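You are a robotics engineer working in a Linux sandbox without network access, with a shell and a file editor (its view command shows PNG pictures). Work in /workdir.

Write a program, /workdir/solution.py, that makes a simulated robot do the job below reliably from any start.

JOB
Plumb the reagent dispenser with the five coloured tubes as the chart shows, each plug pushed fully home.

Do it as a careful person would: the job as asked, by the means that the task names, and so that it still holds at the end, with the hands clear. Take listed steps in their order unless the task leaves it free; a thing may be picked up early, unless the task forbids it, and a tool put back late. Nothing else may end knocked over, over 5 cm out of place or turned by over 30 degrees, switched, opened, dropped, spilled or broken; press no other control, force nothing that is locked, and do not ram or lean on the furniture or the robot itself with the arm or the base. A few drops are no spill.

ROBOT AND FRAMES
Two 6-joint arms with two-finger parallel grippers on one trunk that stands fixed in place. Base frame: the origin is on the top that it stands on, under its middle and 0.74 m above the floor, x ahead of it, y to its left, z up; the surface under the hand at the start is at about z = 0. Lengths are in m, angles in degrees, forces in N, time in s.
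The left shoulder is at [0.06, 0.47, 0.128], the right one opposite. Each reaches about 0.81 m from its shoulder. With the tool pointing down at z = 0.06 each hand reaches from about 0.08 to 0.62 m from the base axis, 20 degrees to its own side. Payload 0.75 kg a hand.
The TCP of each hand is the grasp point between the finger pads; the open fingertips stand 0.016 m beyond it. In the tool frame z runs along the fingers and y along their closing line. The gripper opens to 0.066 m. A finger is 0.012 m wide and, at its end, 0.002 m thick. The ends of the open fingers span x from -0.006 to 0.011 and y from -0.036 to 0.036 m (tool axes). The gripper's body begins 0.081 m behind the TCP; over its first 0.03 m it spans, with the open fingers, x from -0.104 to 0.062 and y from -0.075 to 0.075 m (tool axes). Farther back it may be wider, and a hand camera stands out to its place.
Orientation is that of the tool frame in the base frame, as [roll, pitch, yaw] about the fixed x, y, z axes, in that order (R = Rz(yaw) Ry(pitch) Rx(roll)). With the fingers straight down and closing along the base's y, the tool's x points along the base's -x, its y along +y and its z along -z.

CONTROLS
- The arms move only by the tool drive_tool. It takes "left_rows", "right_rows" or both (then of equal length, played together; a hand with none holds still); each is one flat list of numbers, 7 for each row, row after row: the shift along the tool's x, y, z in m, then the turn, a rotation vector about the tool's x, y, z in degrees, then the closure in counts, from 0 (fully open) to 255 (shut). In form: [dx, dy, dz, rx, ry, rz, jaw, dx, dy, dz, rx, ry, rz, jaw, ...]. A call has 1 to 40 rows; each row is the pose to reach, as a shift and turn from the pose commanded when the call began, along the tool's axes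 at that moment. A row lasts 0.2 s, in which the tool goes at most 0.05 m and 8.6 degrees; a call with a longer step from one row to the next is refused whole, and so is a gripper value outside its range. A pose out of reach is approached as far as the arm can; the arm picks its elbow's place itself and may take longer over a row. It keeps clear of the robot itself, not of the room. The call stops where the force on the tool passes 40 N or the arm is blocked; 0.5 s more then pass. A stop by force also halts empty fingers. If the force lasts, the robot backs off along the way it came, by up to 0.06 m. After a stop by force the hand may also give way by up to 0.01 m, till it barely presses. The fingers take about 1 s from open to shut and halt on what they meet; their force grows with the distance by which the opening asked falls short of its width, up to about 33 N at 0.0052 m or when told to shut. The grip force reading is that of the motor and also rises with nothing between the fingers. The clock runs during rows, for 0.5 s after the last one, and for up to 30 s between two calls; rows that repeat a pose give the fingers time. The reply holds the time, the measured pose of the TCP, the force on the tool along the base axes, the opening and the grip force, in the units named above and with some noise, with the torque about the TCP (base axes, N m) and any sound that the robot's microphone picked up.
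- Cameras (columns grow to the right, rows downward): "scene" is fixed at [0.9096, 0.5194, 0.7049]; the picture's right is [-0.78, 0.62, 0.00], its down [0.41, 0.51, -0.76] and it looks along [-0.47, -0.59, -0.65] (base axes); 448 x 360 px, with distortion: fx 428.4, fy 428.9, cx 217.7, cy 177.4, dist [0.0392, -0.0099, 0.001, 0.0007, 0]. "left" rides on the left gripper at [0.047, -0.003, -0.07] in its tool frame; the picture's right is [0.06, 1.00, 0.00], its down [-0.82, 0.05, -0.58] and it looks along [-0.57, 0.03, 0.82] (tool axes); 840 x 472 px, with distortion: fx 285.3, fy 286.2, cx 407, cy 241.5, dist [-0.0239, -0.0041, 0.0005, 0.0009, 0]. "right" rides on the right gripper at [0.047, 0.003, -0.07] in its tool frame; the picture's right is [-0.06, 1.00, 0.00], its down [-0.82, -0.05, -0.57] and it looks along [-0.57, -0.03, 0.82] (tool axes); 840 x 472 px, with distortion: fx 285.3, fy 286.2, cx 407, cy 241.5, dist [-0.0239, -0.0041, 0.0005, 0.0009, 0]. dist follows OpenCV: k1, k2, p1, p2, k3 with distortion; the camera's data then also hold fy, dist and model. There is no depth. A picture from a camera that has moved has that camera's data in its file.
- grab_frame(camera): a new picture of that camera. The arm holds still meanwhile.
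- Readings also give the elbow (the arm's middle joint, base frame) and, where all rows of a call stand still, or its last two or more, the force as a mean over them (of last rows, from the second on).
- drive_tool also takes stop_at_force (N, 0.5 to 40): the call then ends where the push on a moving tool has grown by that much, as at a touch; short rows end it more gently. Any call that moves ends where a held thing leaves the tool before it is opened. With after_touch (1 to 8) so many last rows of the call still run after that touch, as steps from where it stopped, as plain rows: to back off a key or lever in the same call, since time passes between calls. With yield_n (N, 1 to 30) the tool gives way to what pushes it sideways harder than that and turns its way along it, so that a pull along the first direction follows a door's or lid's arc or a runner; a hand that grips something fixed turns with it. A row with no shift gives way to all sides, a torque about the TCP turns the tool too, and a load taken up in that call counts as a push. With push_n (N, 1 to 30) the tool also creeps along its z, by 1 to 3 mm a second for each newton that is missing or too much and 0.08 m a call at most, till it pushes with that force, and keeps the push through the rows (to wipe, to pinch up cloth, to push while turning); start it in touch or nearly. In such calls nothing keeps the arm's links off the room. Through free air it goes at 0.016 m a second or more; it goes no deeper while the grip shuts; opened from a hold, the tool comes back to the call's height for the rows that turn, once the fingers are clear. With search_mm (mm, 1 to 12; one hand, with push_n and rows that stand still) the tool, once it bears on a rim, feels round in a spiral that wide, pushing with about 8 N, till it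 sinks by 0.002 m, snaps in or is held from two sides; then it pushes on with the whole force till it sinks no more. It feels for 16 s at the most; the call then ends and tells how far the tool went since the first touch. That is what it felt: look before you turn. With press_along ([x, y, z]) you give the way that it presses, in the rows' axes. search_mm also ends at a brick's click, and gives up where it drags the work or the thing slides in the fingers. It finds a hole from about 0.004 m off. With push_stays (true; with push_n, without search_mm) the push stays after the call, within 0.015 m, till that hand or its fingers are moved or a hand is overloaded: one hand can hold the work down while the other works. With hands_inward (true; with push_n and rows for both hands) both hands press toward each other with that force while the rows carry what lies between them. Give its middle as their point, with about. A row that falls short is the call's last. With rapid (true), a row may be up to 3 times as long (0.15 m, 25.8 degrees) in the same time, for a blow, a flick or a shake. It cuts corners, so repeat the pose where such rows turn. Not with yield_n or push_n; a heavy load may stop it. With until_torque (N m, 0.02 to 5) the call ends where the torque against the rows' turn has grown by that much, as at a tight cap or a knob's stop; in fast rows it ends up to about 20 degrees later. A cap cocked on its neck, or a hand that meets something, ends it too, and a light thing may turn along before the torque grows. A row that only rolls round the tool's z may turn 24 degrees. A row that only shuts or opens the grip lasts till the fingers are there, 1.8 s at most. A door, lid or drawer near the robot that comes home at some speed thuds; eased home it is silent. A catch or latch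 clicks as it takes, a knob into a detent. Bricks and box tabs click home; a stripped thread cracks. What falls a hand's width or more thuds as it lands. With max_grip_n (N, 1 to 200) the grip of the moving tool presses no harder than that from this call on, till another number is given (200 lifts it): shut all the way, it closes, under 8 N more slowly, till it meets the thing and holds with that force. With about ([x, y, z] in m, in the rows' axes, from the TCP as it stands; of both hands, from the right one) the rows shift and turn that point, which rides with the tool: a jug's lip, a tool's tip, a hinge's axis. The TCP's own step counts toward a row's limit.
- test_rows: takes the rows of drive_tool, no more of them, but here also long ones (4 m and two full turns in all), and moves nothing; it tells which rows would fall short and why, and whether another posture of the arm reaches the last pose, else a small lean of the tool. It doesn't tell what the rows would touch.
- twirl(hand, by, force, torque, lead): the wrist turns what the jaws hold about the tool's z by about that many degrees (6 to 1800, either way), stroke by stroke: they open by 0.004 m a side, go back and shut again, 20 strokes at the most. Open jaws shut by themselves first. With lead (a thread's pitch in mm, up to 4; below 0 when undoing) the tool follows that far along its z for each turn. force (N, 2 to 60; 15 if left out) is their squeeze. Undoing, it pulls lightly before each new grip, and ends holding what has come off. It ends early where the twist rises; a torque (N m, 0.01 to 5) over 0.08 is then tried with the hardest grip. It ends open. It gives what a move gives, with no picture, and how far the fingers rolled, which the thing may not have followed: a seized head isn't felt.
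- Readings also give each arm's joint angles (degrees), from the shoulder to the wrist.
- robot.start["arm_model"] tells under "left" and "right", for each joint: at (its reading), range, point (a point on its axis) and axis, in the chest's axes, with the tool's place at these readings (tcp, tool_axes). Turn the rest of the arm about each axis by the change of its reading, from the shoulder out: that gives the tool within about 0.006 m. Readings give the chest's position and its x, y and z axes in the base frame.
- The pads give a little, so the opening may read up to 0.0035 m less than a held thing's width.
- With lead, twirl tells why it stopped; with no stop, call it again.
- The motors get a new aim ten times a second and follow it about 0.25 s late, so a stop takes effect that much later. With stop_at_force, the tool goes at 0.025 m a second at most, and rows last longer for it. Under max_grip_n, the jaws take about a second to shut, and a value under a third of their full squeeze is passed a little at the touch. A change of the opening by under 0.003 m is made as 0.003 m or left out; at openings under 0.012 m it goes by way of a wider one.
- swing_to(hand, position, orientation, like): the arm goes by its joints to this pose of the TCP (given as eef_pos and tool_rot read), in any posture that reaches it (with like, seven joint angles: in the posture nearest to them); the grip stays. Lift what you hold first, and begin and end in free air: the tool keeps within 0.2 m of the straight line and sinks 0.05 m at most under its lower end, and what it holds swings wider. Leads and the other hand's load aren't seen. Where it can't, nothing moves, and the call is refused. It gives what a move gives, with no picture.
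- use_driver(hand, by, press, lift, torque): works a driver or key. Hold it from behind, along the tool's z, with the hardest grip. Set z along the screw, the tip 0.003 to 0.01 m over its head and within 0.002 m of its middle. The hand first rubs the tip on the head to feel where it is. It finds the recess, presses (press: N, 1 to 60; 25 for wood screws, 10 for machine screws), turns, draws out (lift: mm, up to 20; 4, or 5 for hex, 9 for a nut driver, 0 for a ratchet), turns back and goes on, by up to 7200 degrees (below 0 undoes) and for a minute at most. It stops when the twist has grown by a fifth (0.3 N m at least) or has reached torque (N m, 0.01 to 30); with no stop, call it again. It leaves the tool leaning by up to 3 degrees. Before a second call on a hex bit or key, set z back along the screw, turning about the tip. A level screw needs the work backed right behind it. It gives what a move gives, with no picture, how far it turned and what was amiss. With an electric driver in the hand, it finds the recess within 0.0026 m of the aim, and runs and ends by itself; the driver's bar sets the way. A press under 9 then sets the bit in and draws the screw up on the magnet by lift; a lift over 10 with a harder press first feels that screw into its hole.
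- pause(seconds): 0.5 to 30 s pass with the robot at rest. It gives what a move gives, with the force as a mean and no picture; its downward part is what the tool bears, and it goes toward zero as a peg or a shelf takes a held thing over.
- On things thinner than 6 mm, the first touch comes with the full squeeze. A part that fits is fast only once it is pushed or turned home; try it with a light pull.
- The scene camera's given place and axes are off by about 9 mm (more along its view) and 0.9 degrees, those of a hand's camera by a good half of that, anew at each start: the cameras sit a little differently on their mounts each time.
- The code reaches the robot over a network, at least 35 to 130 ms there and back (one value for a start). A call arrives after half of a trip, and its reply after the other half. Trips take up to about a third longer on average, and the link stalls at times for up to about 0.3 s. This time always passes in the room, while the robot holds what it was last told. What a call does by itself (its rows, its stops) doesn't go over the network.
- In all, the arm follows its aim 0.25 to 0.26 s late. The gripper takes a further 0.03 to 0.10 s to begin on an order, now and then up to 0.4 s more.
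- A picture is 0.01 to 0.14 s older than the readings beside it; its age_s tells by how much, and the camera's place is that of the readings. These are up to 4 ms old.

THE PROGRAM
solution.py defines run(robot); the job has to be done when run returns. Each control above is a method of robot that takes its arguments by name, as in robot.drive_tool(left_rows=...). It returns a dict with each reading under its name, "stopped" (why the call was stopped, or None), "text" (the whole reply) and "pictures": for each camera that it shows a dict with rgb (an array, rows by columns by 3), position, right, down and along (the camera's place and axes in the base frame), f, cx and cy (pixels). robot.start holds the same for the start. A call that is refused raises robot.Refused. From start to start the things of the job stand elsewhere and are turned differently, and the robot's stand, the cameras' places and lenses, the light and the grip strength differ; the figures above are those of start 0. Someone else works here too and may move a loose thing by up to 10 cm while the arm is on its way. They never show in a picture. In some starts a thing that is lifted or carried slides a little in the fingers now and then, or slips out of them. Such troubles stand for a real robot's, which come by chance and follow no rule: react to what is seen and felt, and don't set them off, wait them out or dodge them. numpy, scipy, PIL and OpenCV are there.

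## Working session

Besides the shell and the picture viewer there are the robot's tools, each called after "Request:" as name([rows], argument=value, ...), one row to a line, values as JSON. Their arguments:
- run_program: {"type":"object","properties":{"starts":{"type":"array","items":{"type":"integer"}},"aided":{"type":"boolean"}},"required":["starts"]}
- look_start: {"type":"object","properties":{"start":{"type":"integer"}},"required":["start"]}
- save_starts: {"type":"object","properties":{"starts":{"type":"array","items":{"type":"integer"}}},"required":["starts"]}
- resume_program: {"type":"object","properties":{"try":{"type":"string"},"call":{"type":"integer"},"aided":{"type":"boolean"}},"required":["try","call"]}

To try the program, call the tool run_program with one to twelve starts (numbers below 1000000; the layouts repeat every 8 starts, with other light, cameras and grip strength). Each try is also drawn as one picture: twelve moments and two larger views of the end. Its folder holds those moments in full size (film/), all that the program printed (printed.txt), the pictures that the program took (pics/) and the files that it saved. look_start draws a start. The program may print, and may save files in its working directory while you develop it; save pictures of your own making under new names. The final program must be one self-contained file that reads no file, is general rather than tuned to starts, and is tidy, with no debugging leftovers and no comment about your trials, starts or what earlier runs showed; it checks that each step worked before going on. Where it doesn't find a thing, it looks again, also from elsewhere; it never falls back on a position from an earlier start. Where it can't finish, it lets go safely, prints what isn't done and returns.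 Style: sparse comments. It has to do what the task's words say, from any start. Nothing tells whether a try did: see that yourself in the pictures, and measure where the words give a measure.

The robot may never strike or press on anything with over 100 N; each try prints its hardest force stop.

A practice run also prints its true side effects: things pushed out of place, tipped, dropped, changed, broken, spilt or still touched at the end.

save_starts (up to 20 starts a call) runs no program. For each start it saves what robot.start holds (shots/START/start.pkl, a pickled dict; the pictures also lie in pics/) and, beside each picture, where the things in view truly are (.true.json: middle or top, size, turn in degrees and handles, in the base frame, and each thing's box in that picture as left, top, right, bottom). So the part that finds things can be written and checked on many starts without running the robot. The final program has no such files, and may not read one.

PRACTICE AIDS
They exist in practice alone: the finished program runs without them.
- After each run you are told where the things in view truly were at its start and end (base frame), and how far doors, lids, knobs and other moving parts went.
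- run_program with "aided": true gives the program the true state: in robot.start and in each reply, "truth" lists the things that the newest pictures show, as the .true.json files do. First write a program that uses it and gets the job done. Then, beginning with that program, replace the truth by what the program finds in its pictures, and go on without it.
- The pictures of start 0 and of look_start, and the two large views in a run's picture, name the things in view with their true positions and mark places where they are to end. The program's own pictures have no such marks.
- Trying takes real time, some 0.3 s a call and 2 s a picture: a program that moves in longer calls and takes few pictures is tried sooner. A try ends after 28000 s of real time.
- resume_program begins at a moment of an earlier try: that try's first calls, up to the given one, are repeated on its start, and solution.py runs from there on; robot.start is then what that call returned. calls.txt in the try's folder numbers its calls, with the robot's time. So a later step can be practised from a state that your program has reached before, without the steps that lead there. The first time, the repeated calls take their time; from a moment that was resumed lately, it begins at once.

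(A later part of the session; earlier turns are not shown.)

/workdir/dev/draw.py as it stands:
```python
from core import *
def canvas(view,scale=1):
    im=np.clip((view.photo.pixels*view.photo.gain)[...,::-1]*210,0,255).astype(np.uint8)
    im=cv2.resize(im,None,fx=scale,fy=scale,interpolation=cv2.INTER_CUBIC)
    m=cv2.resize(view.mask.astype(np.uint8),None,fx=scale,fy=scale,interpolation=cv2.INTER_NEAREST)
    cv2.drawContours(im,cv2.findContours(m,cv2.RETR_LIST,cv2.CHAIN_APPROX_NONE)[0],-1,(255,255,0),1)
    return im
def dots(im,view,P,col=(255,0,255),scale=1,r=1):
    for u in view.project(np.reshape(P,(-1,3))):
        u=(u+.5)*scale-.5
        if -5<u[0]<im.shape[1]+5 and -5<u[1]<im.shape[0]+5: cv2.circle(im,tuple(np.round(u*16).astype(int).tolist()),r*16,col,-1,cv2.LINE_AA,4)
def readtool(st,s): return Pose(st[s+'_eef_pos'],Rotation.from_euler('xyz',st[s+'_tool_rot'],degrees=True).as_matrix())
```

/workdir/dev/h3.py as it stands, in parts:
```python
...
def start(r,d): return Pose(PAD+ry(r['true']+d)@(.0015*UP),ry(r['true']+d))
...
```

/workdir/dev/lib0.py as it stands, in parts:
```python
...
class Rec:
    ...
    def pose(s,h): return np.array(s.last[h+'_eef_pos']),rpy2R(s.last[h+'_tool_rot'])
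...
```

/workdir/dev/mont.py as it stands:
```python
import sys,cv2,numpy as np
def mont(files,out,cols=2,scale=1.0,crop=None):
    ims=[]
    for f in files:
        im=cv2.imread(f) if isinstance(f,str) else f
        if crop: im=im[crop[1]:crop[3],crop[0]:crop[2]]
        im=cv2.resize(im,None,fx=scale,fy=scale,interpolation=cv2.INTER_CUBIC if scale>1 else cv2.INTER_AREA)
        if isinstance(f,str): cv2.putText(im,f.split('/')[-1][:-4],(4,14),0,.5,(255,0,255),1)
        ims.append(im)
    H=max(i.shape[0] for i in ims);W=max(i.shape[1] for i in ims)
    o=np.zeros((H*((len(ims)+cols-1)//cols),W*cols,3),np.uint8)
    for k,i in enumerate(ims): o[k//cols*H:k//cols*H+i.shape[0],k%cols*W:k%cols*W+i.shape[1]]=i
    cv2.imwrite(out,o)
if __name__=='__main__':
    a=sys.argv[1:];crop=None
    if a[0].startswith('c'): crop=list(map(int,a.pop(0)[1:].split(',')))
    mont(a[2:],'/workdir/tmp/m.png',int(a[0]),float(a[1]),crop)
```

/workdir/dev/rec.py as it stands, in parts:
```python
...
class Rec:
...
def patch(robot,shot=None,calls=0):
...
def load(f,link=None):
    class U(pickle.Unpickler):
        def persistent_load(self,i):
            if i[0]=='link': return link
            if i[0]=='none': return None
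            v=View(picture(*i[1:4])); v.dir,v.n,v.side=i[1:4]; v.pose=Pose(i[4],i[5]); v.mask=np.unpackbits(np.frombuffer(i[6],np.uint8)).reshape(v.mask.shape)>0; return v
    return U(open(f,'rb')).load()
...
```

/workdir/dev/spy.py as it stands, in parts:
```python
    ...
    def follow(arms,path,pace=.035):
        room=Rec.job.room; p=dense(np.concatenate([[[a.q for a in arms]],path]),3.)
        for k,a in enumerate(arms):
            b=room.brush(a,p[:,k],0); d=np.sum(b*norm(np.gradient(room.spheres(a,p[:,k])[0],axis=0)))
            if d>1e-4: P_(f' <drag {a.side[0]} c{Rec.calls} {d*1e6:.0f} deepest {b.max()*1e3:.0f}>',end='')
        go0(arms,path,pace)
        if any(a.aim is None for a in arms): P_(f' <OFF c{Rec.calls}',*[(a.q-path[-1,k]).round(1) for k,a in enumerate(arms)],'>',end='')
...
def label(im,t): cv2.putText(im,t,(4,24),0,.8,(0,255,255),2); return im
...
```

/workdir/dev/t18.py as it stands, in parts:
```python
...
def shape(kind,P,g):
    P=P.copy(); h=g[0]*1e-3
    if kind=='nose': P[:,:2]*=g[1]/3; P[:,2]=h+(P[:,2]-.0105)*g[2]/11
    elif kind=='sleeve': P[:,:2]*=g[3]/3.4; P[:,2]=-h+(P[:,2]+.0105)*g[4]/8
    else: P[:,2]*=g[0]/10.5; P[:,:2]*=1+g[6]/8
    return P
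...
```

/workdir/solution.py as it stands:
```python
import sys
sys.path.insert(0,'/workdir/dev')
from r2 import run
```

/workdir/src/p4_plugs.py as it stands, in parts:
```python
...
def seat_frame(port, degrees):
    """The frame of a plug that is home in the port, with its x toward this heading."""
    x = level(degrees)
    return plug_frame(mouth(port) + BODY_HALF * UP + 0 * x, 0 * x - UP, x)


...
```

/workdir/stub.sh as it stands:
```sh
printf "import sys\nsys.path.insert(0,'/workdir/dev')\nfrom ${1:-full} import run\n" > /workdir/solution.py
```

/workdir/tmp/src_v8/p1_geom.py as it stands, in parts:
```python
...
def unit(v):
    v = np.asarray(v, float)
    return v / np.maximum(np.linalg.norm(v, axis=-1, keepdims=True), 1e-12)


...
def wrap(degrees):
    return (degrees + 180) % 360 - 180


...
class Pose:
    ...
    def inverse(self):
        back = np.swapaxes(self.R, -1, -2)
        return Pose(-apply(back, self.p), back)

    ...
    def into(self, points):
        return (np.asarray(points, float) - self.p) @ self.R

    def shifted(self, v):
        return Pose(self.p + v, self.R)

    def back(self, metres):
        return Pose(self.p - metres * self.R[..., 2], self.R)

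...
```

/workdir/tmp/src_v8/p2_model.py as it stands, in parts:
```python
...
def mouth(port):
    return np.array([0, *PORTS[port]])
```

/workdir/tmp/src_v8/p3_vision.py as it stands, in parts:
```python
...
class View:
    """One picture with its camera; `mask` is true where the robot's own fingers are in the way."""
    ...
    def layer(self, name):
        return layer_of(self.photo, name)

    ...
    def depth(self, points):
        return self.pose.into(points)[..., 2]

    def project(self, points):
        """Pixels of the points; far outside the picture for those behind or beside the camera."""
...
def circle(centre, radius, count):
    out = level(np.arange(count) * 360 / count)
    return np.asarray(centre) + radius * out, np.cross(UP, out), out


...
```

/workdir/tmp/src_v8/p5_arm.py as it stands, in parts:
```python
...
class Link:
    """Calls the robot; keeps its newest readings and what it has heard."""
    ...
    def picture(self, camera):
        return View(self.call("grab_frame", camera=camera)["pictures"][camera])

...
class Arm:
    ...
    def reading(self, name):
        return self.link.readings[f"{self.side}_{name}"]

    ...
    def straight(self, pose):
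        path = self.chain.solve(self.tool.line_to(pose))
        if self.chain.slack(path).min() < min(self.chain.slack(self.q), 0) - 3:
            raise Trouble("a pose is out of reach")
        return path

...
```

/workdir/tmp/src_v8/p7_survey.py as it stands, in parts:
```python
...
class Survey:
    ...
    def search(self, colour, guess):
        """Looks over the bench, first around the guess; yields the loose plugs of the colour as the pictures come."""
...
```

```bash
cd /workdir; cat dev/spy.py dev/full.py dev/core.py dev/r1.py; ls runs | tail -30; ls dev
```

```text
from rec import *
import re
VERB=[1]
def truth(job,col):
    return [((np.array(t['centre'])-Rec.F).round(3).tolist(),t['yaw'],t['tilt']) for t in job.link.readings.get('truth',[]) if t['name']==col+' plug']
def true_lean(arm):
    T=[t for t in truth(Rec.job,arm.held.colour) if norm(t[0]-arm.tool.out(PAD))<.03]
    if not T: return ''
    leans=np.arange(-180,180,1.); err=np.abs(angle(ry(leans)[...,2]@arm.tool.R.T,-UP)-T[0][2])
    return '/'.join(f'{leans[i]:.0f}' for i in range(360) if err[i]<=err[i-1] and err[i]<err[(i+1)%360])
def P_(*a,**k): print(*a,**k,file=Rec.log,flush=True)
def spy():
    Rec.ims=[]; Rec.log=open('log.txt','w'); Rec.presses=[]
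    if hasattr(Job,'_spied'): return
    Job._spied=1
    f0=core.follow_plug; i0=Job.inspect; s0=Job.spot_hanging; l0=Job.locate; p0=core.sight_port; h0=core.standing_height; pr0=Arm.press; a0=Job.advance
    def follow_plug(plug,view):
        r=f0(plug,view)
        if r is None: Rec.ims.append(label(crop(view,plug.frame.p,[plug.frame],100,2),f'lost {view.n}')); return r
        P_(' follow',view.n,(plug.frame.step_to(r.frame)*D6).round(1),'tilt',round(angle(r.axis,-UP))); return r
    ra0=core.fit_held
    def fit_held(*a): f=ra0(*a); Rec.shares.append(f'{Plug(0,f.frame).lean:.0f}/{f.match:.2f}'); return f
    core.fit_held=fit_held; Rec.shares=[]
    sc0=Planner.schedule
    def schedule(self,wanted,plugs,stacked): r=sc0(self,wanted,plugs,stacked); P_('stacked',stacked,[(c,{a.side[0]:p for a,p in ps.items()}) for c,ps in r]); return r
    Planner.schedule=schedule
    def inspect(arm):
        Rec.shares=[]; h=arm.held.frame; v=i0(arm); g=arm.grasp; P_(' held',arm.side[0],v.n,'gap',arm.gap,'pad',(g.out(PAD)*1e3).round(1),'lean',angle(g.R[:,2],UP).round(1),'chg',round(norm(h.p-arm.held.frame.p)*1e3,1),angle(h.R[:,2],arm.held.axis).round(1),*Rec.shares,'T',true_lean(arm))
        return v
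    def spot(self,tube,c,place,near):
        p,cord=s0(self,tube,c,place,near); o=self.room.other(c); H=o.tool@o.held.frame; port=tube.ports[c]; w=self.planner.grasps_for(c,p,port,tube.partner(port),cord=cord,near=near)
        P_(' hanging want',place.round(3),'at',p.frame.p.round(3),'held',o.side[0],H.p.round(3),H.R[:,2].round(2),'tilt',round(angle(p.axis,-UP)),'cost',w and round(w[0][0],1),'lean',w and round(angle(w[0][2].R[:,2],UP)),'clear',w and round(self.room.free(c,c.chain.solve(w[0][1]@w[0][2]),[cord],gap=.036)*1e3))
        return p,cord
    def sight_port(view,port,plugged,screens):
        f=p0(view,port,plugged,screens); Rec.last=(view,f,screens,plugged); return f
    def locate(self,arm,port):
        fix=l0(self,arm,port); v,f,sc,pl=Rec.last; P=fix@arm.tool@arm.held.frame; tip=P.out(NOSE.z[1]*UP)-mouth(port); d=level(heading(f.frame.R[:,2]))
        P_(' port',port,'hd',round(heading(P.R[:,2]-fix.R@arm.tool.R[:,2])),'fix',(v.pose.step_to(f.frame)*D6).round(1),f.found,round(f.share,2),'tip',(np.array([tip@d,tip@np.cross(UP,d),tip[2]])*1e3).round(1),'tilt',angle(P.R[:,2],-UP).round(1))
        w=v.at(f.frame); im=canvas(w,3)
        for g in dispenser_edges(w.pose.p,pl,[s.placed(fix) for s in sc]): dots(im,w,g.points,(0,255,0),3)
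        for g in plug_edges(P.into(w.pose.p),arm.held.colour,True): dots(im,w,P.out(g.points),(255,0,255),3)
        u=(w.project(mouth(port)+.008*UP)*3).astype(int).clip(0,[2500,1400]); Rec.ims.append(label(cv2.copyMakeBorder(im,300,300,300,300,0)[u[1]+100:u[1]+500,u[0]+100:u[0]+500][::-1,::-1].copy(),f'{port} {v.n}'))
        return fix
    def standing_height(view,port,colour):
        r=h0(view,port,colour); s=seat_frame(port,0).p; tr=[round((t[0][2]-s[2])*1e3,1) for t in truth(Rec.job,colour) if norm(t[0]-s)<.012]
        P_(' home',port,view.n,r and round(r*1e3,1),'true',[float(x) for x in tr],f'd{norm(s-view.pose.p)*100:.0f} e{90-angle(view.pose.p-s,UP):.0f}'); Rec.homes.append(r and round(r*1e3,1))
        if r is None or r>.0015: Rec.ims.append(label(crop(view,mouth(port),[seat_frame(port,0)],100,2)[::-1,::-1].copy(),f'home {view.n}'))
        return r
    def press(self,pose,force):
        n=len(self.link.heard); pr0(self,pose,force); P=self.tool@self.held.frame; port=min(PORTS,key=lambda p:abs(PORTS[p][0]-P.p[1])); P_(f' [{force}N',round((P.p[2]-seat_frame(port,0).p[2])*1e3,1),self.link.heard[n+7:]+']',end='')
        if force==1: Rec.presses.append(port)
    def advance(self,tube,stuck):
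        check(self); P_(f'\n## call {Rec.calls} t={self.link.readings["time"]:.0f} cpu={time.process_time()-Rec.t0:.0f}',tube.colour,'seated',self.seated(tube),'held',[a.side[0] for a in self.holders()],'unsure',list(self.unsure),'STUCK'*stuck)
        try: a0(self,tube,stuck)
        except Trouble as e:
            P_('\n TROUBLE',Rec.calls,e,truth(self,tube.colour),[l.split(', in ')[-1] for l in traceback.format_exc().splitlines() if 'src/p' in l]); print(f'@{Rec.calls}',end=' '); Rec.troubles+=1
            if Rec.troubles>=Rec.most: Rec.cap=0
            raise
    t0=Survey.trace; g0=Survey.gauge; go0=core.follow
    def trace(self):
        n=Rec.pics; c=time.process_time(); t0(self); P_('\n traced',list(range(n+1,Rec.pics+1)),{k:len(v) for k,v in self.room.thicket.cells.items()},'cpu',round(time.process_time()-c))
        Rec.orthos.append(ortho(self.room.thicket.cells)); mont.mont(Rec.orthos[-6:],'o.png',3,.7)
    def gauge(self):
        n=Rec.pics; r=g0(self); P_('\n gauged',Rec.pics-n,{k:v and round(float(v)*1e3,1) for k,v in r.items()}); print('gauge',Rec.pics-n,[v and round(float(v)*1e3,1) for v in r.values()]); return r
    def follow(arms,path,pace=.035):
        room=Rec.job.room; p=dense(np.concatenate([[[a.q for a in arms]],path]),3.)
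        for k,a in enumerate(arms):
            b=room.brush(a,p[:,k],0); d=np.sum(b*norm(np.gradient(room.spheres(a,p[:,k])[0],axis=0)))
            if d>1e-4: P_(f' <drag {a.side[0]} c{Rec.calls} {d*1e6:.0f} deepest {b.max()*1e3:.0f}>',end='')
        go0(arms,path,pace)
        if any(a.aim is None for a in arms): P_(f' <OFF c{Rec.calls}',*[(a.q-path[-1,k]).round(1) for k,a in enumerate(arms)],'>',end='')
    ld0=Job.let_go
    def let_go(arm):
        if arm.held: P=arm.tool@arm.held.frame; P.p[2]<.06 and P_(' laid',arm.side[0],P.p.round(3),round(heading(P.R[:,2])),'dip',round(angle(P.R[:,2],UP)-90))
        ld0(arm)
    Job.let_go=staticmethod(let_go)
    sv0=Job.still_view
    def still_view(self,arm,view,colour):
        n=Rec.pics; v=sv0(self,arm,view,colour); Rec.pics-n>1 and P_(f' <swinging {Rec.pics-n}>',end=''); return v
    Job.still_view=still_view
    d0=core.drive
    def drive(arms,aims):
        try: d0(arms,aims)
        except Trouble as e: P_(f' <DRIVE c{Rec.calls} {e}>',end=''); print(f'<c{Rec.calls} {e}>',end=' '); raise
    core.drive=drive
    j0=Job.__init__
    def init(self,robot): j0(self,robot); Rec.job=self
    Job.__init__=init
    Survey.trace=trace; Survey.gauge=gauge; core.follow=follow; Rec.orthos=[]
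    Rec.homes=[]
    core.standing_height=standing_height; Arm.press=press; Job.advance=advance
    core.follow_plug=follow_plug; Job.inspect=staticmethod(inspect); Job.spot_hanging=spot; Job.locate=locate; core.sight_port=sight_port
def label(im,t): cv2.putText(im,t,(4,24),0,.8,(0,255,255),2); return im
def frame_of(shot): return np.array([.125,.05,0]) if shot%8 in(1,6,7) else np.array([.375,0,0])
def resume(robot,d,n):
    shot=int(d.split('start')[1]); patch(robot,f'/workdir/runs/{d}/start.pkl',n); spy(); link=Link(robot); job=load(f'/workdir/runs/{d}/state{n}.pkl',link); Rec.F=frame_of(shot); Rec.job=job; return upgrade(job,d)
def fresh(robot):
    pickle.dump(dict(robot.start),open('start.pkl','wb')); patch(robot); spy(); Rec.F=frame_of(int(os.getcwd().split('start')[1]))
def finish(cols=6,s=.6):
    if Rec.ims: mont.mont(Rec.ims[-30:],'m.png',cols,s)
    import collections; import resource; print('MB',resource.getrusage(resource.RUSAGE_SELF).ru_maxrss//1000,'calls',Rec.calls,'cpu',round(time.process_time()-Rec.t0),'pecks',list(collections.Counter(Rec.presses).values()),'homes',[float(h) if h is not None else h for h in Rec.homes])
class Dummy:
    def __init__(s,r): s.readings=r; s.heard=''
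def off(d,n):
    d=glob.glob(f'/workdir/runs/{d}*')[0]; r=pickle.load(open(f'{d}/read{n}.pkl','rb')); return upgrade(load(f'{d}/state{n}.pkl',Dummy(r)),os.path.basename(d))
def check(job):
    fv=[a.finger_views for a in job.arms]; job.room.thicket.field=None
    for a in job.arms: a.finger_views=[None]*4
    save(job); pickle.dump({k:v for k,v in job.link.readings.items() if k!='pictures'},open(f'read{Rec.calls}.pkl','wb'))
    for a,f in zip(job.arms,fv): a.finger_views=f
def brief(r,a):
    s=a.side; return f"t={r['time']} stop={r['stopped']} F={r[s+'_wrist_force']} w={r[s+'_width']} "+' '.join(l for l in r['text'].split('\n') if not l.startswith(('left','right','chest','time')))

def upgrade(job,d):
    if not hasattr(job.room,'thicket'):
        job.room.thicket=Thicket(); L=pickle.load(open(f'/workdir/runs/{d}/looks.pkl','rb'))
        for a in job.arms: a.wide_view=oldview(f'/workdir/runs/{d}',[e['n'] for e in L if e['side']==a.side and e['gap']>.06][0])
        for t in job.tubes: t.between_tails=t.length-.07
    for t in job.tubes: t.regrips=getattr(t,"regrips",0); t.way_back=getattr(t,"way_back",[])
    if not hasattr(job.survey,'decoys'): job.survey.decoys={t.colour:[(job.survey.swatches[COLOURS.index(t.colour)],.025)]+[(mouth(p)-.013*UP,CAP_RADIUS) for p in t.ports.values() if p.startswith('bottle')] for t in job.tubes}
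    return job
BGR={'red':(0,0,255),'yellow':(0,200,220),'blue':(255,60,0),'green':(0,160,0),'orange':(0,120,255)}
def ortho(clouds,arms=()):
    im=np.full((2*340,760,3),255,np.uint8)
    def px(p,k): return (int(400+p[1]*1000),int(170+p[0]*1000)) if k==0 else (int(400+p[1]*1000),int(670-p[2]*1000))
    for k in (0,1):
        for b in (PLATE,VALVE,PUMP,RACK,NOZZLE_HEAD): cv2.rectangle(im,px(b.lo,k),px(b.hi,k),(160,160,160),1)
        for port in PORTS: cv2.circle(im,px(mouth(port),k),8,(100,100,100),1)
        for c,P in clouds.items():
            for p in P: cv2.circle(im,px(p,k),2,BGR[c],-1)
        for C,R in arms:
            for p,r in zip(C,R): cv2.circle(im,px(p,k),int(r*1000),(200,0,200),1)
    return im
from spy import *
def run(robot):
    fresh(robot)
    try: core.run(robot)
    except Exception: print('CAP' if Rec.calls>=Rec.cap else traceback.format_exc()[-900:])
    finish()
import glob
for _f in sorted(glob.glob('/workdir/src/p*.py')): exec(compile(open(_f).read(),_f,'exec'),globals())
np.set_printoptions(precision=4,suppress=True,linewidth=170)
import pickle,json,time
from spy import *
def run(robot):
    print(robot.start['text'])
    ims=[cv2.resize(robot.grab_frame(camera=c)['pictures'][c]['rgb'][...,::-1],None,fx=s,fy=s) for c,s in (('scene',1.9),('left',1))]
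    mont.mont(ims,'m.png',2,.8)
035_start47
036_start46
037_start44
038_start48
038_start49
038_start50
038_start51
038_start52
038_start54
038_start55
039_start48
040_start48
040_start49
041_start56
041_start57
041_start58
041_start59
041_start60
041_start62
041_start63
042_start63
043_start64
043_start65
043_start66
043_start67
043_start68
043_start69
043_start71
044_start67
045_start64
__pycache__
ba0.py
ba1.pkl
ba1.py
ba2.pkl
ba2.py
ba2_starts.pkl
bycall.py
cam.py
ch1.py
collect.py
core.py
draw.py
e1.py
e10.py
e11.py
e12.py
e13.py
e14.py
e15.py
e16.py
e2.py
e3.py
e4.py
e5.py
e6.py
e7.py
e8.py
e9.py
ed.py
fits.pkl
fr2.py
fs.pkl
fs.py
fs2.py
full.py
full2.py
h0.py
h1.py
h2.py
h3.py
h4.py
h5.py
h6.py
h7.py
h8.py
held.pkl
k1.py
k10.py
k11.py
k12.py
k13.py
k14.py
k15.py
k16.py
k17.py
k18.py
k19.py
k2.py
k20.py
k21.py
k3.py
k4.py
k5.py
k6.py
k7.py
k8.py
k9.py
ke.py
ke2.py
kin.py
lab.py
last3.py
lay.py
lg.py
lib0.py
mont.py
mv.py
pics.py
pics2.py
plot.py
r1.py
r2.py
reach.py
rec.py
spy.py
t1.py
t10.py
t11.py
t12.py
t13.py
t14.py
t15.py
t16.py
t17.py
t18.py
t19.py
t2.py
t20.py
t21.py
t22.py
t23.py
t24.py
t25.py
t26.py
t27.py
t28.py
t29.py
t3.py
t30.py
t31.py
t32.py
t33.py
t34.py
t35.py
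t36.py
t37.py
t38.py
t4.py
t5.py
t6.py
t7.py
t8.py
t9.py
tl.py
```

```bash
cd /workdir; ls runs/043_start64 runs/045_start64 runs/045_start64/pics; sed -n 520,545p runs/043_start64/calls.txt | cut -c1-220; cat dev/bycall.py; cat dev/rec.py
```

```text
runs/043_start64:
calls.txt
film
film.png
pics
printed.txt
solution.py

runs/045_start64:
calls.txt
film
film.png
pics
printed.txt
solution.py

runs/045_start64/pics:
585_scene.json
585_scene.png
586_left.json
586_left.png
587_right.json
587_right.png
520 839.5 s drive_tool
521 840.2 s drive_tool
522 840.3 s grab_frame
523 841.3 s drive_tool
524 842.0 s drive_tool
525 843.6 s drive_tool
526 844.8 s drive_tool
527 844.8 s grab_frame
528 846.6 s drive_tool
529 848.2 s drive_tool
530 849.3 s drive_tool
531 850.3 s drive_tool
532 851.5 s drive_tool
533 851.5 s grab_frame
534 853.1 s drive_tool
535 855.6 s swing_to
536 861.8 s drive_tool
537 865.2 s drive_tool
538 866.5 s drive_tool
539 866.6 s grab_frame
540 869.6 s drive_tool
541 869.6 s grab_frame
542 873.5 s drive_tool
543 873.5 s grab_frame
544 881.5 s drive_tool
545 881.6 s grab_frame
"""python bycall.py COLS SCALE run call,call,...  -> tmp/m.png ; calls must be grab_frame calls"""
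import sys,glob,os,mont,cv2
d=glob.glob(f'/workdir/runs/{sys.argv[3]}*')[0]
fs=sorted((x for x in glob.glob(d+'/pics/*.png') if '/000_' not in x),key=lambda x:int(os.path.basename(x).split('_')[0]))
if os.path.exists(d+'/skip'): fs=fs[1:]
G=[int(l.split()[0]) for l in open(d+'/calls.txt') if 'grab_frame' in l]
a=sys.argv[4]
want=[c for c in G if int(a.split('-')[0])<=c<=int(a.split('-')[1])] if '-' in a else [int(x) for x in a.split(',')]
ims=[]
for c in want:
    f=fs[G.index(c)]; im=cv2.imread(f); im=im if 'scene' in f else im[::-1,::-1].copy(); cv2.putText(im,f'c{c} '+os.path.basename(f)[:-4],(4,24),0,.8,(0,255,255),2); ims.append(im)
mont.mont(ims,'/workdir/tmp/m.png',int(sys.argv[1]),float(sys.argv[2]))
"""dev harness: logs looks, saves state at checkpoints"""
from draw import *
import mont,os,traceback,core
D6=np.array([1e3,1e3,1e3,57.3,57.3,57.3])
class Rec:
    cap=1000; troubles=0; most=9; calls=0; looks=[]; t0=time.process_time()
def patch(robot,shot=None,calls=0):
    Rec.calls=calls; Rec.looks=[]; Rec.pics=0
    if shot is not None:
        if robot.start.get('pictures'): open('skip','w')
        z=pickle.load(open(shot,'rb')); pickle.dump(z,open('start.pkl','wb')); robot.start['pictures']=z['pictures']; robot.start['arm_model']=z['arm_model']
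    if hasattr(Link,'_call'): return
    Link._call=Link.call; Arm._look=Arm.look
    def call(self,name,**k):
        if Rec.calls>=Rec.cap: raise RuntimeError('cap')
        Rec.calls+=1; Rec.pics+=name=='grab_frame'; return self._call(name,**k)
    def look(self):
        v=self._look(); v.n=Rec.pics; v.side=self.side
        Rec.looks.append(dict(n=Rec.pics,call=Rec.calls,side=self.side,pose=v.pose,mount=self.mount,gap=self.gap,q=self.q,truth=self.link.readings.get('truth'))); pickle.dump(Rec.looks,open('looks.pkl','wb')); return v
    Link.call=call; Arm.look=look
class P(pickle.Pickler):
    def persistent_id(self,o):
        if isinstance(o,Link): return ('link',)
        if isinstance(o,View): return ('view',getattr(o,'dir',os.getcwd()),getattr(o,'n',None),getattr(o,'side',None),o.pose.p.tolist(),o.pose.R.tolist(),np.packbits(o.mask).tobytes()) if hasattr(o,'n') else ('none',)
def save(obj,name=None): P(open(name or f'state{Rec.calls}.pkl','wb')).dump(obj)
def picture(d,n,side):
    fs=sorted((x for x in glob.glob(d+'/pics/*.png') if '/000_' not in x),key=lambda x:int(os.path.basename(x).split('_')[0]))
    if os.path.exists(d+'/skip'): fs=fs[1:]
    f=fs[n-1][:-4]; assert f.endswith(side),(f,side); j=json.load(open(f+'.json')); j=j.get('camera',j); j['rgb']=cv2.imread(f+'.png')[...,::-1]; return j
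def load(f,link=None):
    class U(pickle.Unpickler):
        def persistent_load(self,i):
            if i[0]=='link': return link
            if i[0]=='none': return None
            v=View(picture(*i[1:4])); v.dir,v.n,v.side=i[1:4]; v.pose=Pose(i[4],i[5]); v.mask=np.unpackbits(np.frombuffer(i[6],np.uint8)).reshape(v.mask.shape)>0; return v
    return U(open(f,'rb')).load()
def oldview(d,n):
    e=[e for e in pickle.load(open(d+'/looks.pkl','rb')) if e['n']==n][0]; v=View(picture(d,n,e['side'])); v.pose=e['pose']; mask_fingers(v,e['mount'],e['gap'],2); v.e=e; return v
def crop(v,P,frames=(),half=90,scale=3):
    im=canvas(v,scale)
    for f in frames: dots(im,v,f.out(np.r_[hexagon(BODY_HALF),hexagon(-BODY_HALF),[[0,0,NOSE.z[1]],[0,0,SLEEVE.z[0]]]]),scale=scale)
    u=(v.project(P)*scale).astype(int).clip(0,[im.shape[1],im.shape[0]]); h=half*scale
    return cv2.copyMakeBorder(im,h,h,h,h,0)[u[1]:u[1]+2*h,u[0]:u[0]+2*h].copy()
```

```bash
cd /workdir/dev; python bycall.py 2 0.9 043_start64 505,511,527,533 2>&1 | tail -3; sed -n 498,520p ../runs/043_start64/calls.txt | grep grab
```

```text
    f=fs[G.index(c)]; im=cv2.imread(f); im=im if 'scene' in f else im[::-1,::-1].copy(); cv2.putText(im,f'c{c} '+os.path.basename(f)[:-4],(4,24),0,.8,(0,255,255),2); ims.append(im)
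         ~~~~~~~^^^
ValueError: 511 is not in list
500 805.8 s grab_frame
501 806.1 s grab_frame
505 818.4 s grab_frame
510 822.8 s grab_frame
516 829.4 s grab_frame
```

View /workdir/runs/045_start64/pics/585_scene.png

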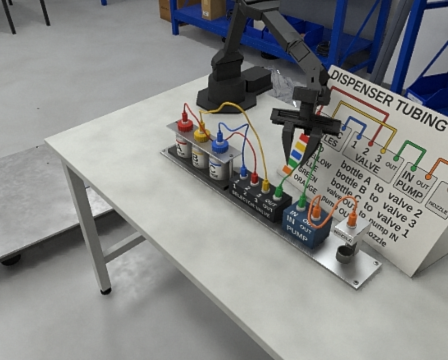

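```bash
cd /workdir/dev; python bycall.py 2 0.9 043_start64 505,516,527,533 2>&1 | tail -3; python - <<'E'
import cv2,numpy as np
a=cv2.imread('/workdir/tmp/m.png'); s=cv2.imread('/workdir/runs/045_start64/pics/585_scene.png')[60:260,220:380]; s=cv2.resize(s,None,fx=3,fy=3,interpolation=cv2.INTER_CUBIC)
r=cv2.imread('/workdir/runs/045_start64/pics/587_right.png')[::-1,::-1]
H=600; b=np.zeros((H,a.shape[1],3),np.uint8); b[:,:480]=s; b[:472,490:490+840]=r
cv2.imwrite('/workdir/tmp/m.png',np.vstack([a,b]))
E
```

```text
(no output)
```

View /workdir/tmp/m.png

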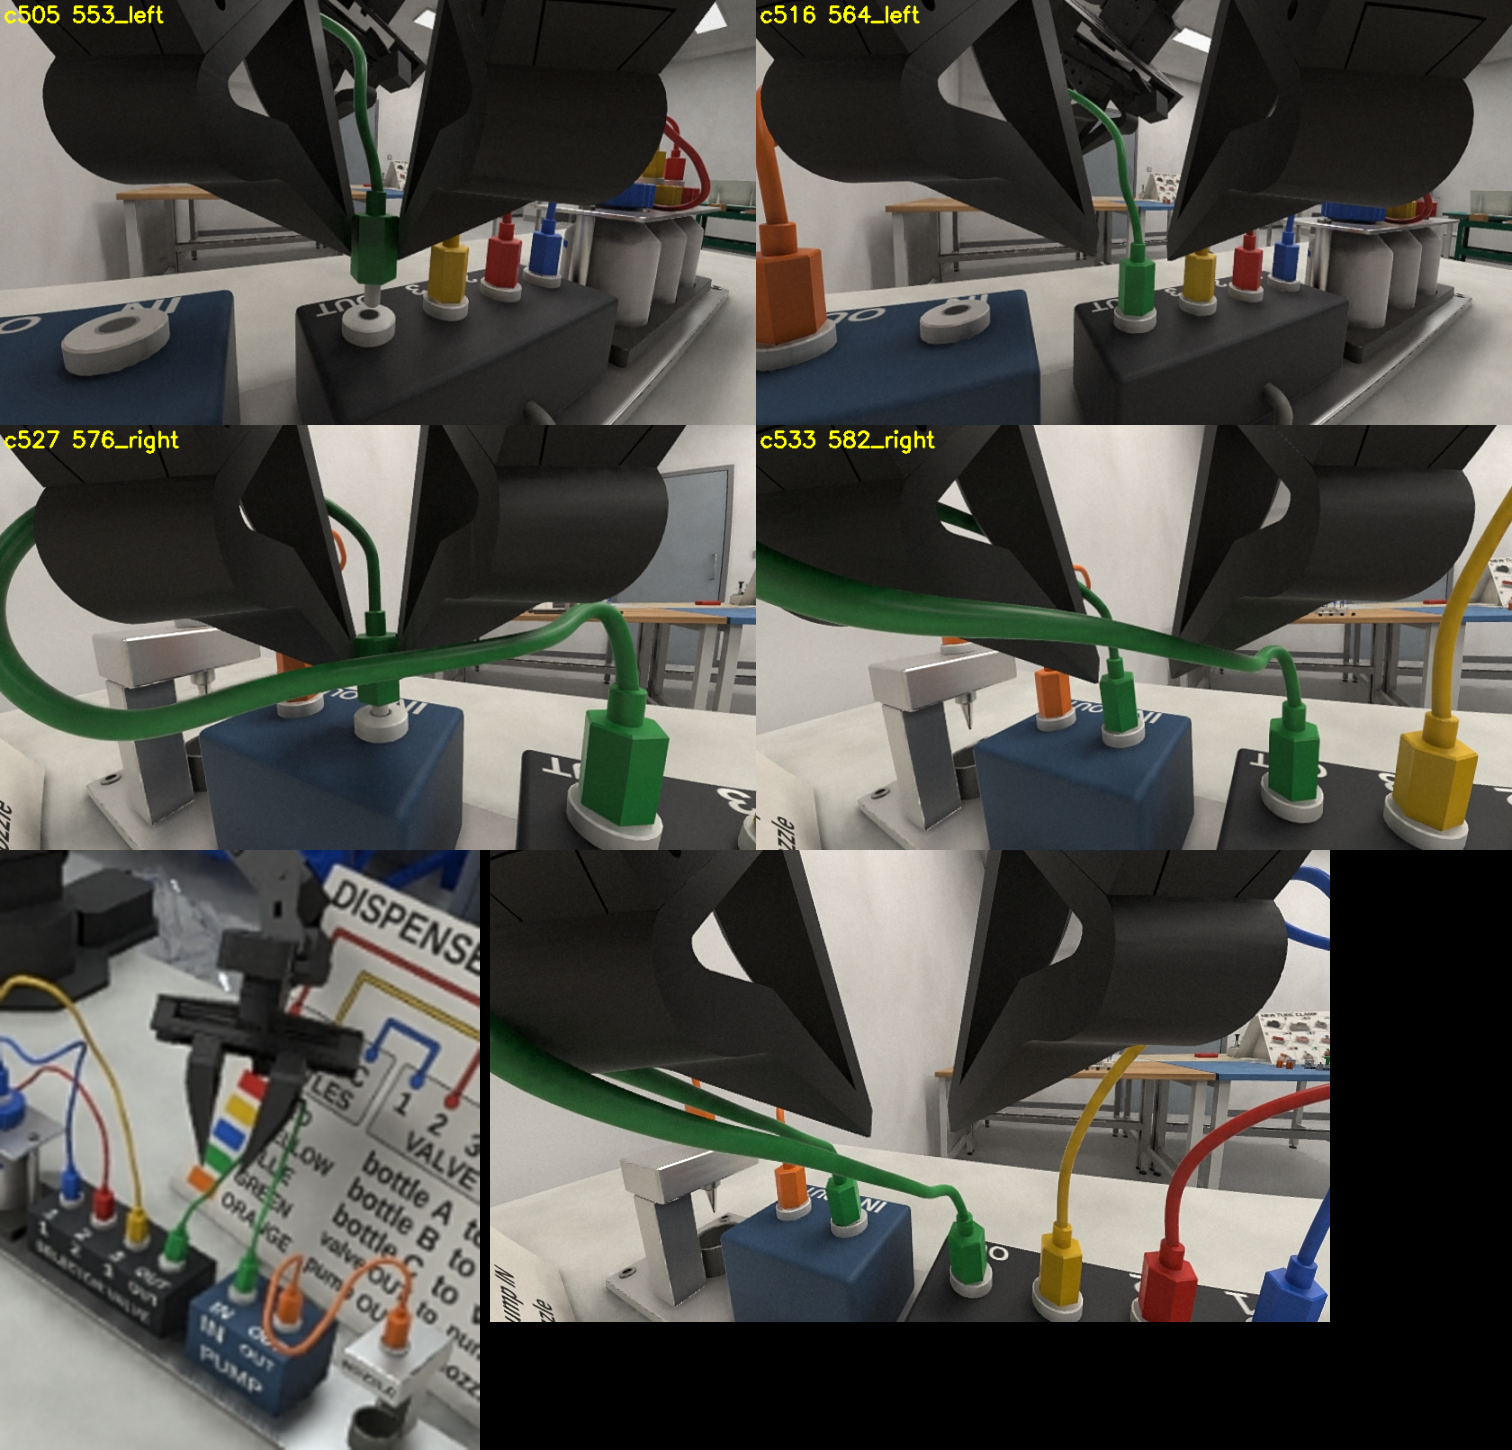

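```bash
cd /workdir/dev; cat > k22.py <<'E'
"""which examine pictures have the own tube close to the camera"""
from spy import *
import sys
rows=[]
for d in sorted(glob.glob('/workdir/runs/03[358]_*')+glob.glob('/workdir/runs/041_*')):
    if not os.path.exists(d+'/log.txt'): continue
    L=pickle.load(open(d+'/looks.pkl','rb')); L={e['n']:e for e in L}; txt=open(d+'/log.txt').read()
    for block in txt.split('\n## ')[1:]:
        head=block.split('\n')[0]; col=head.split()[4]; second='seated []' not in head
        m=re.search(r' home (.+?) (\d+) ',block.split('traced')[0])
        if not m or 'port' not in block: continue
        port,n=m.group(1),int(m.group(2)); e=L[n]
        v=View(picture(d,n,e['side'])); lay=v.layer(col)>.5
        dt=ndimage.distance_transform_edt(lay)
        tool=e['pose']@e['mount'].inverse(); v.pose=e['pose']
        for p in PORTS:
            for z in (0,.011,.022):
                u=v.project(mouth(p)+z*UP); dep=v.depth(mouth(p))
                if dep>.02 and np.isfinite(u).all() and np.abs(u).max()<3000: cv2.circle(dt,tuple(int(x) for x in u),int(285*.022/dep),0,-1)
        partner=re.search(r"seated \['(.+?)'",head); lead=tool.into(seat_frame(partner.group(1),0).out(TAIL)) if partner else np.zeros(3)
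        off=re.findall(r'<OFF[^>]*>',block[m.end():].split('traced')[0])
        rows.append((d.split('/')[-1],n,e['side'],col,port,second,round(dt.max(),1),(lead*1e3).round(),off))
pickle.dump(rows,open('/workdir/tmp/wrap.pkl','wb'))
print(len(rows),sum(r[5] for r in rows))
for r in sorted(rows,key=lambda r:-r[6])[:25]: print(*r)
print()
for r in rows:
    if r[8]: print(*r)
print()
for r in sorted([r for r in rows if r[5]],key=lambda r:-unit(r[7])[0])[:25]: print(*r)
E
time python k22.py 2>&1 | tail -80
```

```text
Traceback (most recent call last):
  File "/workdir/dev/k22.py", line 12, in <module>
    port,n=m.group(1),int(m.group(2)); e=L[n]
                                         ~^^^
KeyError: 1
real	0m0.910s
user	0m0.875s
sys	0m0.166s
```

```bash
cd /workdir/dev; sed -i "s/ home (.+?) (\\\\d+) '/ home (bottle .|valve \\\\S+|pump \\\\S+|nozzle) (\\\\d+) '/" k22.py; grep -n "home" k22.py; time python k22.py 2>&1 | tail -80
```

```text
10:        m=re.search(r' home (bottle .|valve \S+|pump \S+|nozzle) (\d+) ',block.split('traced')[0])
157 76
035_start42 106 right yellow bottle B True 34.0 [ 11. 221.  94.] []
041_start58 108 right yellow bottle B True 34.0 [ 68. 211. -11.] []
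041_start57 56 right blue bottle C True 33.1 [-21. -40. 118.] []
041_start57 149 right yellow bottle B True 33.0 [  60. -217.   14.] []
035_start47 55 right blue bottle C True 32.3 [-16. -42. 120.] []
035_start41 54 right blue bottle C True 32.1 [-18. -37. 118.] []
035_start42 77 right red bottle A True 32.0 [-132.    0.  267.] []
035_start46 66 right blue bottle C True 32.0 [-22. -48. 119.] []
041_start62 145 right yellow bottle B True 31.3 [  4. 223.  86.] ['<OFF c495 [-0.3 -0.5  1.4  0.2 -0.4 -0.5] >']
035_start42 215 right red bottle A True 31.1 [-128.  -19.  265.] []
035_start47 140 right yellow bottle B True 31.0 [  71. -211.   -1.] []
041_start57 94 right red bottle A True 31.0 [-103. -166.  214.] ['<OFF c365 [-0.  -0.8  1.4  0.3 -0.3 -0.5] >']
033_start21 55 right red bottle A True 30.4 [-140.   -4.  259.] []
035_start41 91 right red bottle A True 30.3 [-130.   71.  260.] []
035_start41 146 right yellow bottle B True 30.3 [-34. 206. 142.] []
035_start44 81 right red bottle A True 30.1 [-134.   22.  268.] []
041_start58 83 right red bottle A True 30.1 [-137.    2.  263.] []
041_start60 112 right yellow bottle B True 30.1 [104. 195. -22.] []
041_start62 62 right blue bottle C True 30.0 [ -8. -53. 114.] []
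035_start47 80 right red bottle A True 29.6 [-134.   66.  260.] []
033_start19 97 right yellow bottle B True 29.2 [ 18. 224.  67.] []
033_start19 74 right red bottle A True 29.0 [-154.   -1.  253.] []
033_start20 87 right red bottle A True 29.0 [-128.    7.  271.] []
041_start63 62 right blue bottle C True 29.0 [-16. -48. 113.] []
041_start63 147 right yellow bottle B True 29.0 [   3. -222.   90.] []

041_start56 88 right red bottle A True 25.8 [-114.    1.  278.] ['<OFF c292 [ 0.3 -0.8  1.4  0.2 -0.1 -0. ] >']
041_start57 94 right red bottle A True 31.0 [-103. -166.  214.] ['<OFF c365 [-0.  -0.8  1.4  0.3 -0.3 -0.5] >']
041_start58 164 right green pump IN True 7.3 [ 13. -56.   2.] ['<OFF c589 [ 0.3 -0.7  1.5  0.2 -0.7 -0.3] >']
041_start60 35 right orange pump OUT True 7.0 [-97.   9.  65.] ['<OFF c115 [ 0.2 -1.   2.8  0.8 -1.4  0.2] >', '<OFF c118 [-0.3  0.2 -1.2  0.   0.3  0. ] >']
041_start60 138 left green valve OUT True 7.6 [ -3. -54.  -7.] ['<OFF c476 [ 0.3 -0.7  1.3 -0.4 -0.6 -0.1] >']
041_start62 91 right red bottle A True 27.0 [-124.  -66.  262.] ['<OFF c299 [ 0.3 -0.4  1.5 -0.3 -1.  -0.3] >']
041_start62 145 right yellow bottle B True 31.3 [  4. 223.  86.] ['<OFF c495 [-0.3 -0.5  1.4  0.2 -0.4 -0.5] >']
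041_start63 119 right green valve OUT True 5.7 [-52. -57.  43.] ['<OFF c428 [ 0.1 -0.6  1.6 -0.1 -0.5 -0.6] >']

041_start60 112 right yellow bottle B True 30.1 [104. 195. -22.] []
035_start47 140 right yellow bottle B True 31.0 [  71. -211.   -1.] []
041_start58 108 right yellow bottle B True 34.0 [ 68. 211. -11.] []
041_start57 149 right yellow bottle B True 33.0 [  60. -217.   14.] []
041_start58 164 right green pump IN True 7.3 [ 13. -56.   2.] ['<OFF c589 [ 0.3 -0.7  1.5  0.2 -0.7 -0.3] >']
035_start43 147 right green pump IN True 7.0 [  7. -47.  -7.] []
033_start24 179 right green pump IN True 7.1 [  8. -55.   5.] []
035_start45 109 right yellow bottle B True 25.9 [ 31. 223.  44.] []
035_start43 111 right yellow bottle B True 28.5 [ 22. 227.  59.] []
035_start45 140 right green pump IN True 7.0 [  5. -58.   6.] []
035_start42 131 right green pump IN True 4.1 [  4. -51.  -4.] []
033_start19 97 right yellow bottle B True 29.2 [ 18. 224.  67.] []
033_start24 141 right yellow bottle B True 27.3 [ 12. 224.  77.] []
035_start42 106 right yellow bottle B True 34.0 [ 11. 221.  94.] []
033_start20 139 right yellow bottle B True 21.0 [  6. 202. 147.] []
041_start62 145 right yellow bottle B True 31.3 [  4. 223.  86.] ['<OFF c495 [-0.3 -0.5  1.4  0.2 -0.4 -0.5] >']
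041_start63 147 right yellow bottle B True 29.0 [   3. -222.   90.] []
041_start60 138 left green valve OUT True 7.6 [ -3. -54.  -7.] ['<OFF c476 [ 0.3 -0.7  1.3 -0.4 -0.6 -0.1] >']
041_start62 62 right blue bottle C True 30.0 [ -8. -53. 114.] []
035_start47 55 right blue bottle C True 32.3 [-16. -42. 120.] []
041_start63 62 right blue bottle C True 29.0 [-16. -48. 113.] []
035_start41 146 right yellow bottle B True 30.3 [-34. 206. 142.] []
035_start41 54 right blue bottle C True 32.1 [-18. -37. 118.] []
041_start60 60 right blue bottle C True 28.0 [-19. -21. 127.] []
033_start24 63 right blue bottle C True 16.6 [-20. -21. 130.] []
real	0m11.545s
user	0m11.154s
sys	0m0.514s
```

```bash
cd /workdir/dev; cat > r3.py <<'E'
from spy import *
def run(robot):
    patch(robot,'/workdir/runs/041_start56/start.pkl',0); Rec.log=open('log.txt','w')
    link=Link(robot); arm=Arm(link,'right'); arm.jaw=int(255*(1-.027/FULL_GAP)); ims=[]
    def pic(t):
        ims.append(label(robot.grab_frame(camera='right')['pictures']['right']['rgb'][::-1,::-1,::-1].copy(),t))
    def step(pose,t):
        path=arm.straight(pose); follow([arm],path[:,None],.02)
        print(t,'off',(arm.q-path[-1]).round(1),'lag',(arm.tool.into(pose.p)*1e3).round(1),'F',arm.reading('wrist_force'),'aim',arm.aim is not None)
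    print(arm.tool.p,arm.tool.R[:,2],arm.gap)
    exec(open('/workdir/tmp/var.py').read())
    s=robot.grab_frame(camera='scene')['pictures']['scene']['rgb'][60:260,100:448,::-1]; ims.append(cv2.resize(s,(840,472),interpolation=cv2.INTER_CUBIC))
    mont.mont(ims,'/workdir/tmp/m.png',3,.6)
E
cat > ../tmp/var.py <<'E'
t0=arm.tool; pic('start')
for b in (.018,.035,.055,.075):
    step(t0.back(b),f'back {b}'); pic(f'back {b}')
E
cd ..; sh stub.sh r3
```

```text
(no output)
```

Request:
resume_program(try="043_start64", call=531)

```text
start 64: the program ran to its end; ended at 855 s after 11 calls; force stops 0; side effects: plumb green tube is still touched; picture: runs/046_start64/film.png
truly, at the start (base frame, m): red tube middle [0.557, -0.225, 0.005]; red plug middle [0.486, -0.119, 0.008], turned -143.0 degrees; red plug middle [0.468, -0.147, 0.007], turned 134.0 degrees; yellow tube middle [0.462, 0.119, 0.003]; yellow plug middle [0.506, 0.009, 0.007], turned -62.0 degrees; yellow plug middle [0.471, 0.001, 0.007], turned -86.0 degrees; blue tube middle [0.563, 0.24, 0.003]; blue plug middle [0.581, 0.153, 0.007], turned -86.0 degrees; blue plug middle [0.545, 0.153, 0.007], turned -86.0 degrees; green tube middle [0.56, 0.034, 0.003]; green plug middle [0.587, -0.046, 0.007], turned -82.0 degrees; green plug middle [0.551, -0.049, 0.007], turned -72.0 degrees; orange tube middle [0.555, -0.241, 0.006]; orange plug middle [0.6, -0.163, 0.008], turned 153.0 degrees; orange plug middle [0.566, -0.154, 0.008], turned 158.0 degrees; rinse bottle middle [0.375, -0.157, 0.064], turned 90.0 degrees
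truly, at the end (base frame, m): red tube middle [0.369, -0.161, 0.139]; red plug middle [0.375, -0.036, 0.07], turned -95.0 degrees; red plug middle [0.376, -0.293, 0.129], turned -90.0 degrees; yellow tube middle [0.388, -0.1, 0.193]; yellow plug middle [0.375, -0.225, 0.129], turned -83.0 degrees; yellow plug middle [0.375, 0.0, 0.07], turned 33.0 degrees; blue tube middle [0.382, -0.093, 0.17]; blue plug middle [0.375, -0.073, 0.07], turned -90.0 degrees; blue plug middle [0.375, -0.156, 0.129], turned -38.0 degrees; green tube middle [0.323, 0.073, 0.13]; green plug middle [0.373, 0.037, 0.071], turned 88.0 degrees; green plug middle [0.374, 0.102, 0.082], turned -3.0 degrees; orange tube middle [0.406, 0.18, 0.14]; orange plug middle [0.375, 0.222, 0.116], turned -68.0 degrees; orange plug middle [0.375, 0.142, 0.082], turned -21.0 degrees; tubing chart middle [0.189, 0.147, 0.133], turned 81.0 degrees
[0.3762 0.0983 0.0897] [ 0.6568  0.3527 -0.6665] 0.0267
back 0.018 off [-0.5  0.   0.5  0.  -0.2  0.3] lag [-1.3  5.2 -3.6] F [4.6, 9.2, -2.0] aim True
back 0.035 off [-0.4  0.2 -0.   0.   0.1  0. ] lag [-0.4  3.4 -3.3] F [5.0, 9.5, -2.1] aim True
back 0.055 off [-0.9  0.3 -0.2  0.   0.3  0. ] lag [ 2.   8.1 -6.1] F [5.3, 9.3, -2.5] aim True
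back 0.075 off [-1.6  0.6 -0.1 -0.2  0.4  0.1] lag [  3.3  14.9 -11.7] F [7.7, 9.0, -3.0] aim False
```

View /workdir/tmp/m.png

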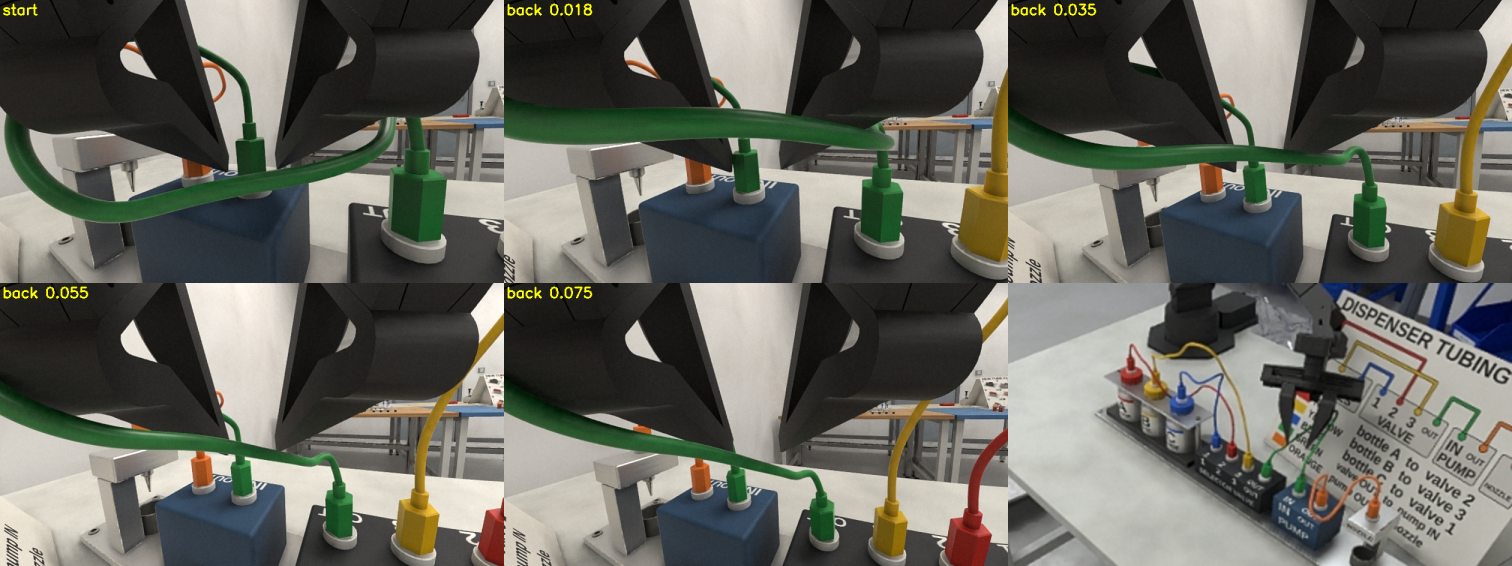

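```bash
cd /workdir; cat > tmp/var.py <<'E'
t0=arm.tool; pic('start')
step(t0.back(.035),'back'); t0=arm.tool
for b in (.02,.04,.06,.08):
    step(t0.shifted(b*UP),f'up {b}'); pic(f'up {b}')
E
```

```text
(no output)
```

Request:
resume_program(try="043_start64", call=531)

```text
start 64: the program ran to its end; ended at 856 s after 12 calls; force stops 0; side effects: none; picture: runs/047_start64/film.png
truly, at the start (base frame, m): red tube middle [0.557, -0.225, 0.005]; red plug middle [0.486, -0.119, 0.008], turned -143.0 degrees; red plug middle [0.468, -0.147, 0.007], turned 134.0 degrees; yellow tube middle [0.462, 0.119, 0.003]; yellow plug middle [0.506, 0.009, 0.007], turned -62.0 degrees; yellow plug middle [0.471, 0.001, 0.007], turned -86.0 degrees; blue tube middle [0.563, 0.24, 0.003]; blue plug middle [0.581, 0.153, 0.007], turned -86.0 degrees; blue plug middle [0.545, 0.153, 0.007], turned -86.0 degrees; green tube middle [0.56, 0.034, 0.003]; green plug middle [0.587, -0.046, 0.007], turned -82.0 degrees; green plug middle [0.551, -0.049, 0.007], turned -72.0 degrees; orange tube middle [0.555, -0.241, 0.006]; orange plug middle [0.6, -0.163, 0.008], turned 153.0 degrees; orange plug middle [0.566, -0.154, 0.008], turned 158.0 degrees; rinse bottle middle [0.375, -0.157, 0.064], turned 90.0 degrees
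truly, at the end (base frame, m): red tube middle [0.369, -0.161, 0.139]; red plug middle [0.375, -0.036, 0.07], turned -95.0 degrees; red plug middle [0.376, -0.293, 0.129], turned -90.0 degrees; yellow tube middle [0.388, -0.1, 0.193]; yellow plug middle [0.375, -0.225, 0.129], turned -83.0 degrees; yellow plug middle [0.375, 0.0, 0.07], turned 33.0 degrees; blue tube middle [0.382, -0.093, 0.17]; blue plug middle [0.375, -0.073, 0.07], turned -90.0 degrees; blue plug middle [0.375, -0.156, 0.129], turned -38.0 degrees; green tube middle [0.337, 0.078, 0.148]; green plug middle [0.372, 0.037, 0.071], turned 89.0 degrees; green plug middle [0.373, 0.102, 0.082], turned -3.0 degrees; orange tube middle [0.406, 0.18, 0.14]; orange plug middle [0.375, 0.222, 0.116], turned -68.0 degrees; orange plug middle [0.375, 0.142, 0.082], turned -21.0 degrees; tubing chart middle [0.189, 0.147, 0.133], turned 81.0 degrees
[0.3762 0.0983 0.0897] [ 0.6568  0.3527 -0.6665] 0.0267
back off [-0.7 -0.1  0.8 -0.2 -0.6  0.3] lag [-1.   6.2 -4.4] F [4.5, 9.8, -1.8] aim True
up 0.02 off [-0.   0.2  0.4  0.   0.3  0.1] lag [-5.2  2.1 -2.9] F [1.2, -0.8, -4.7] aim True
up 0.04 off [-0.3  0.6 -0.1  0.2  0.6 -0.3] lag [-4.4  4.4 -6.1] F [2.1, -0.9, -5.8] aim True
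up 0.06 off [-0.6  0.5  0.1  0.   0.1 -0.3] lag [-2.3  5.4 -6.8] F [3.3, 1.9, -4.8] aim True
up 0.08 off [-1.4  0.9  0.2 -0.1  0.5 -0.4] lag [ -2.5  14.  -14.1] F [4.1, -4.4, -11.4] aim False
```

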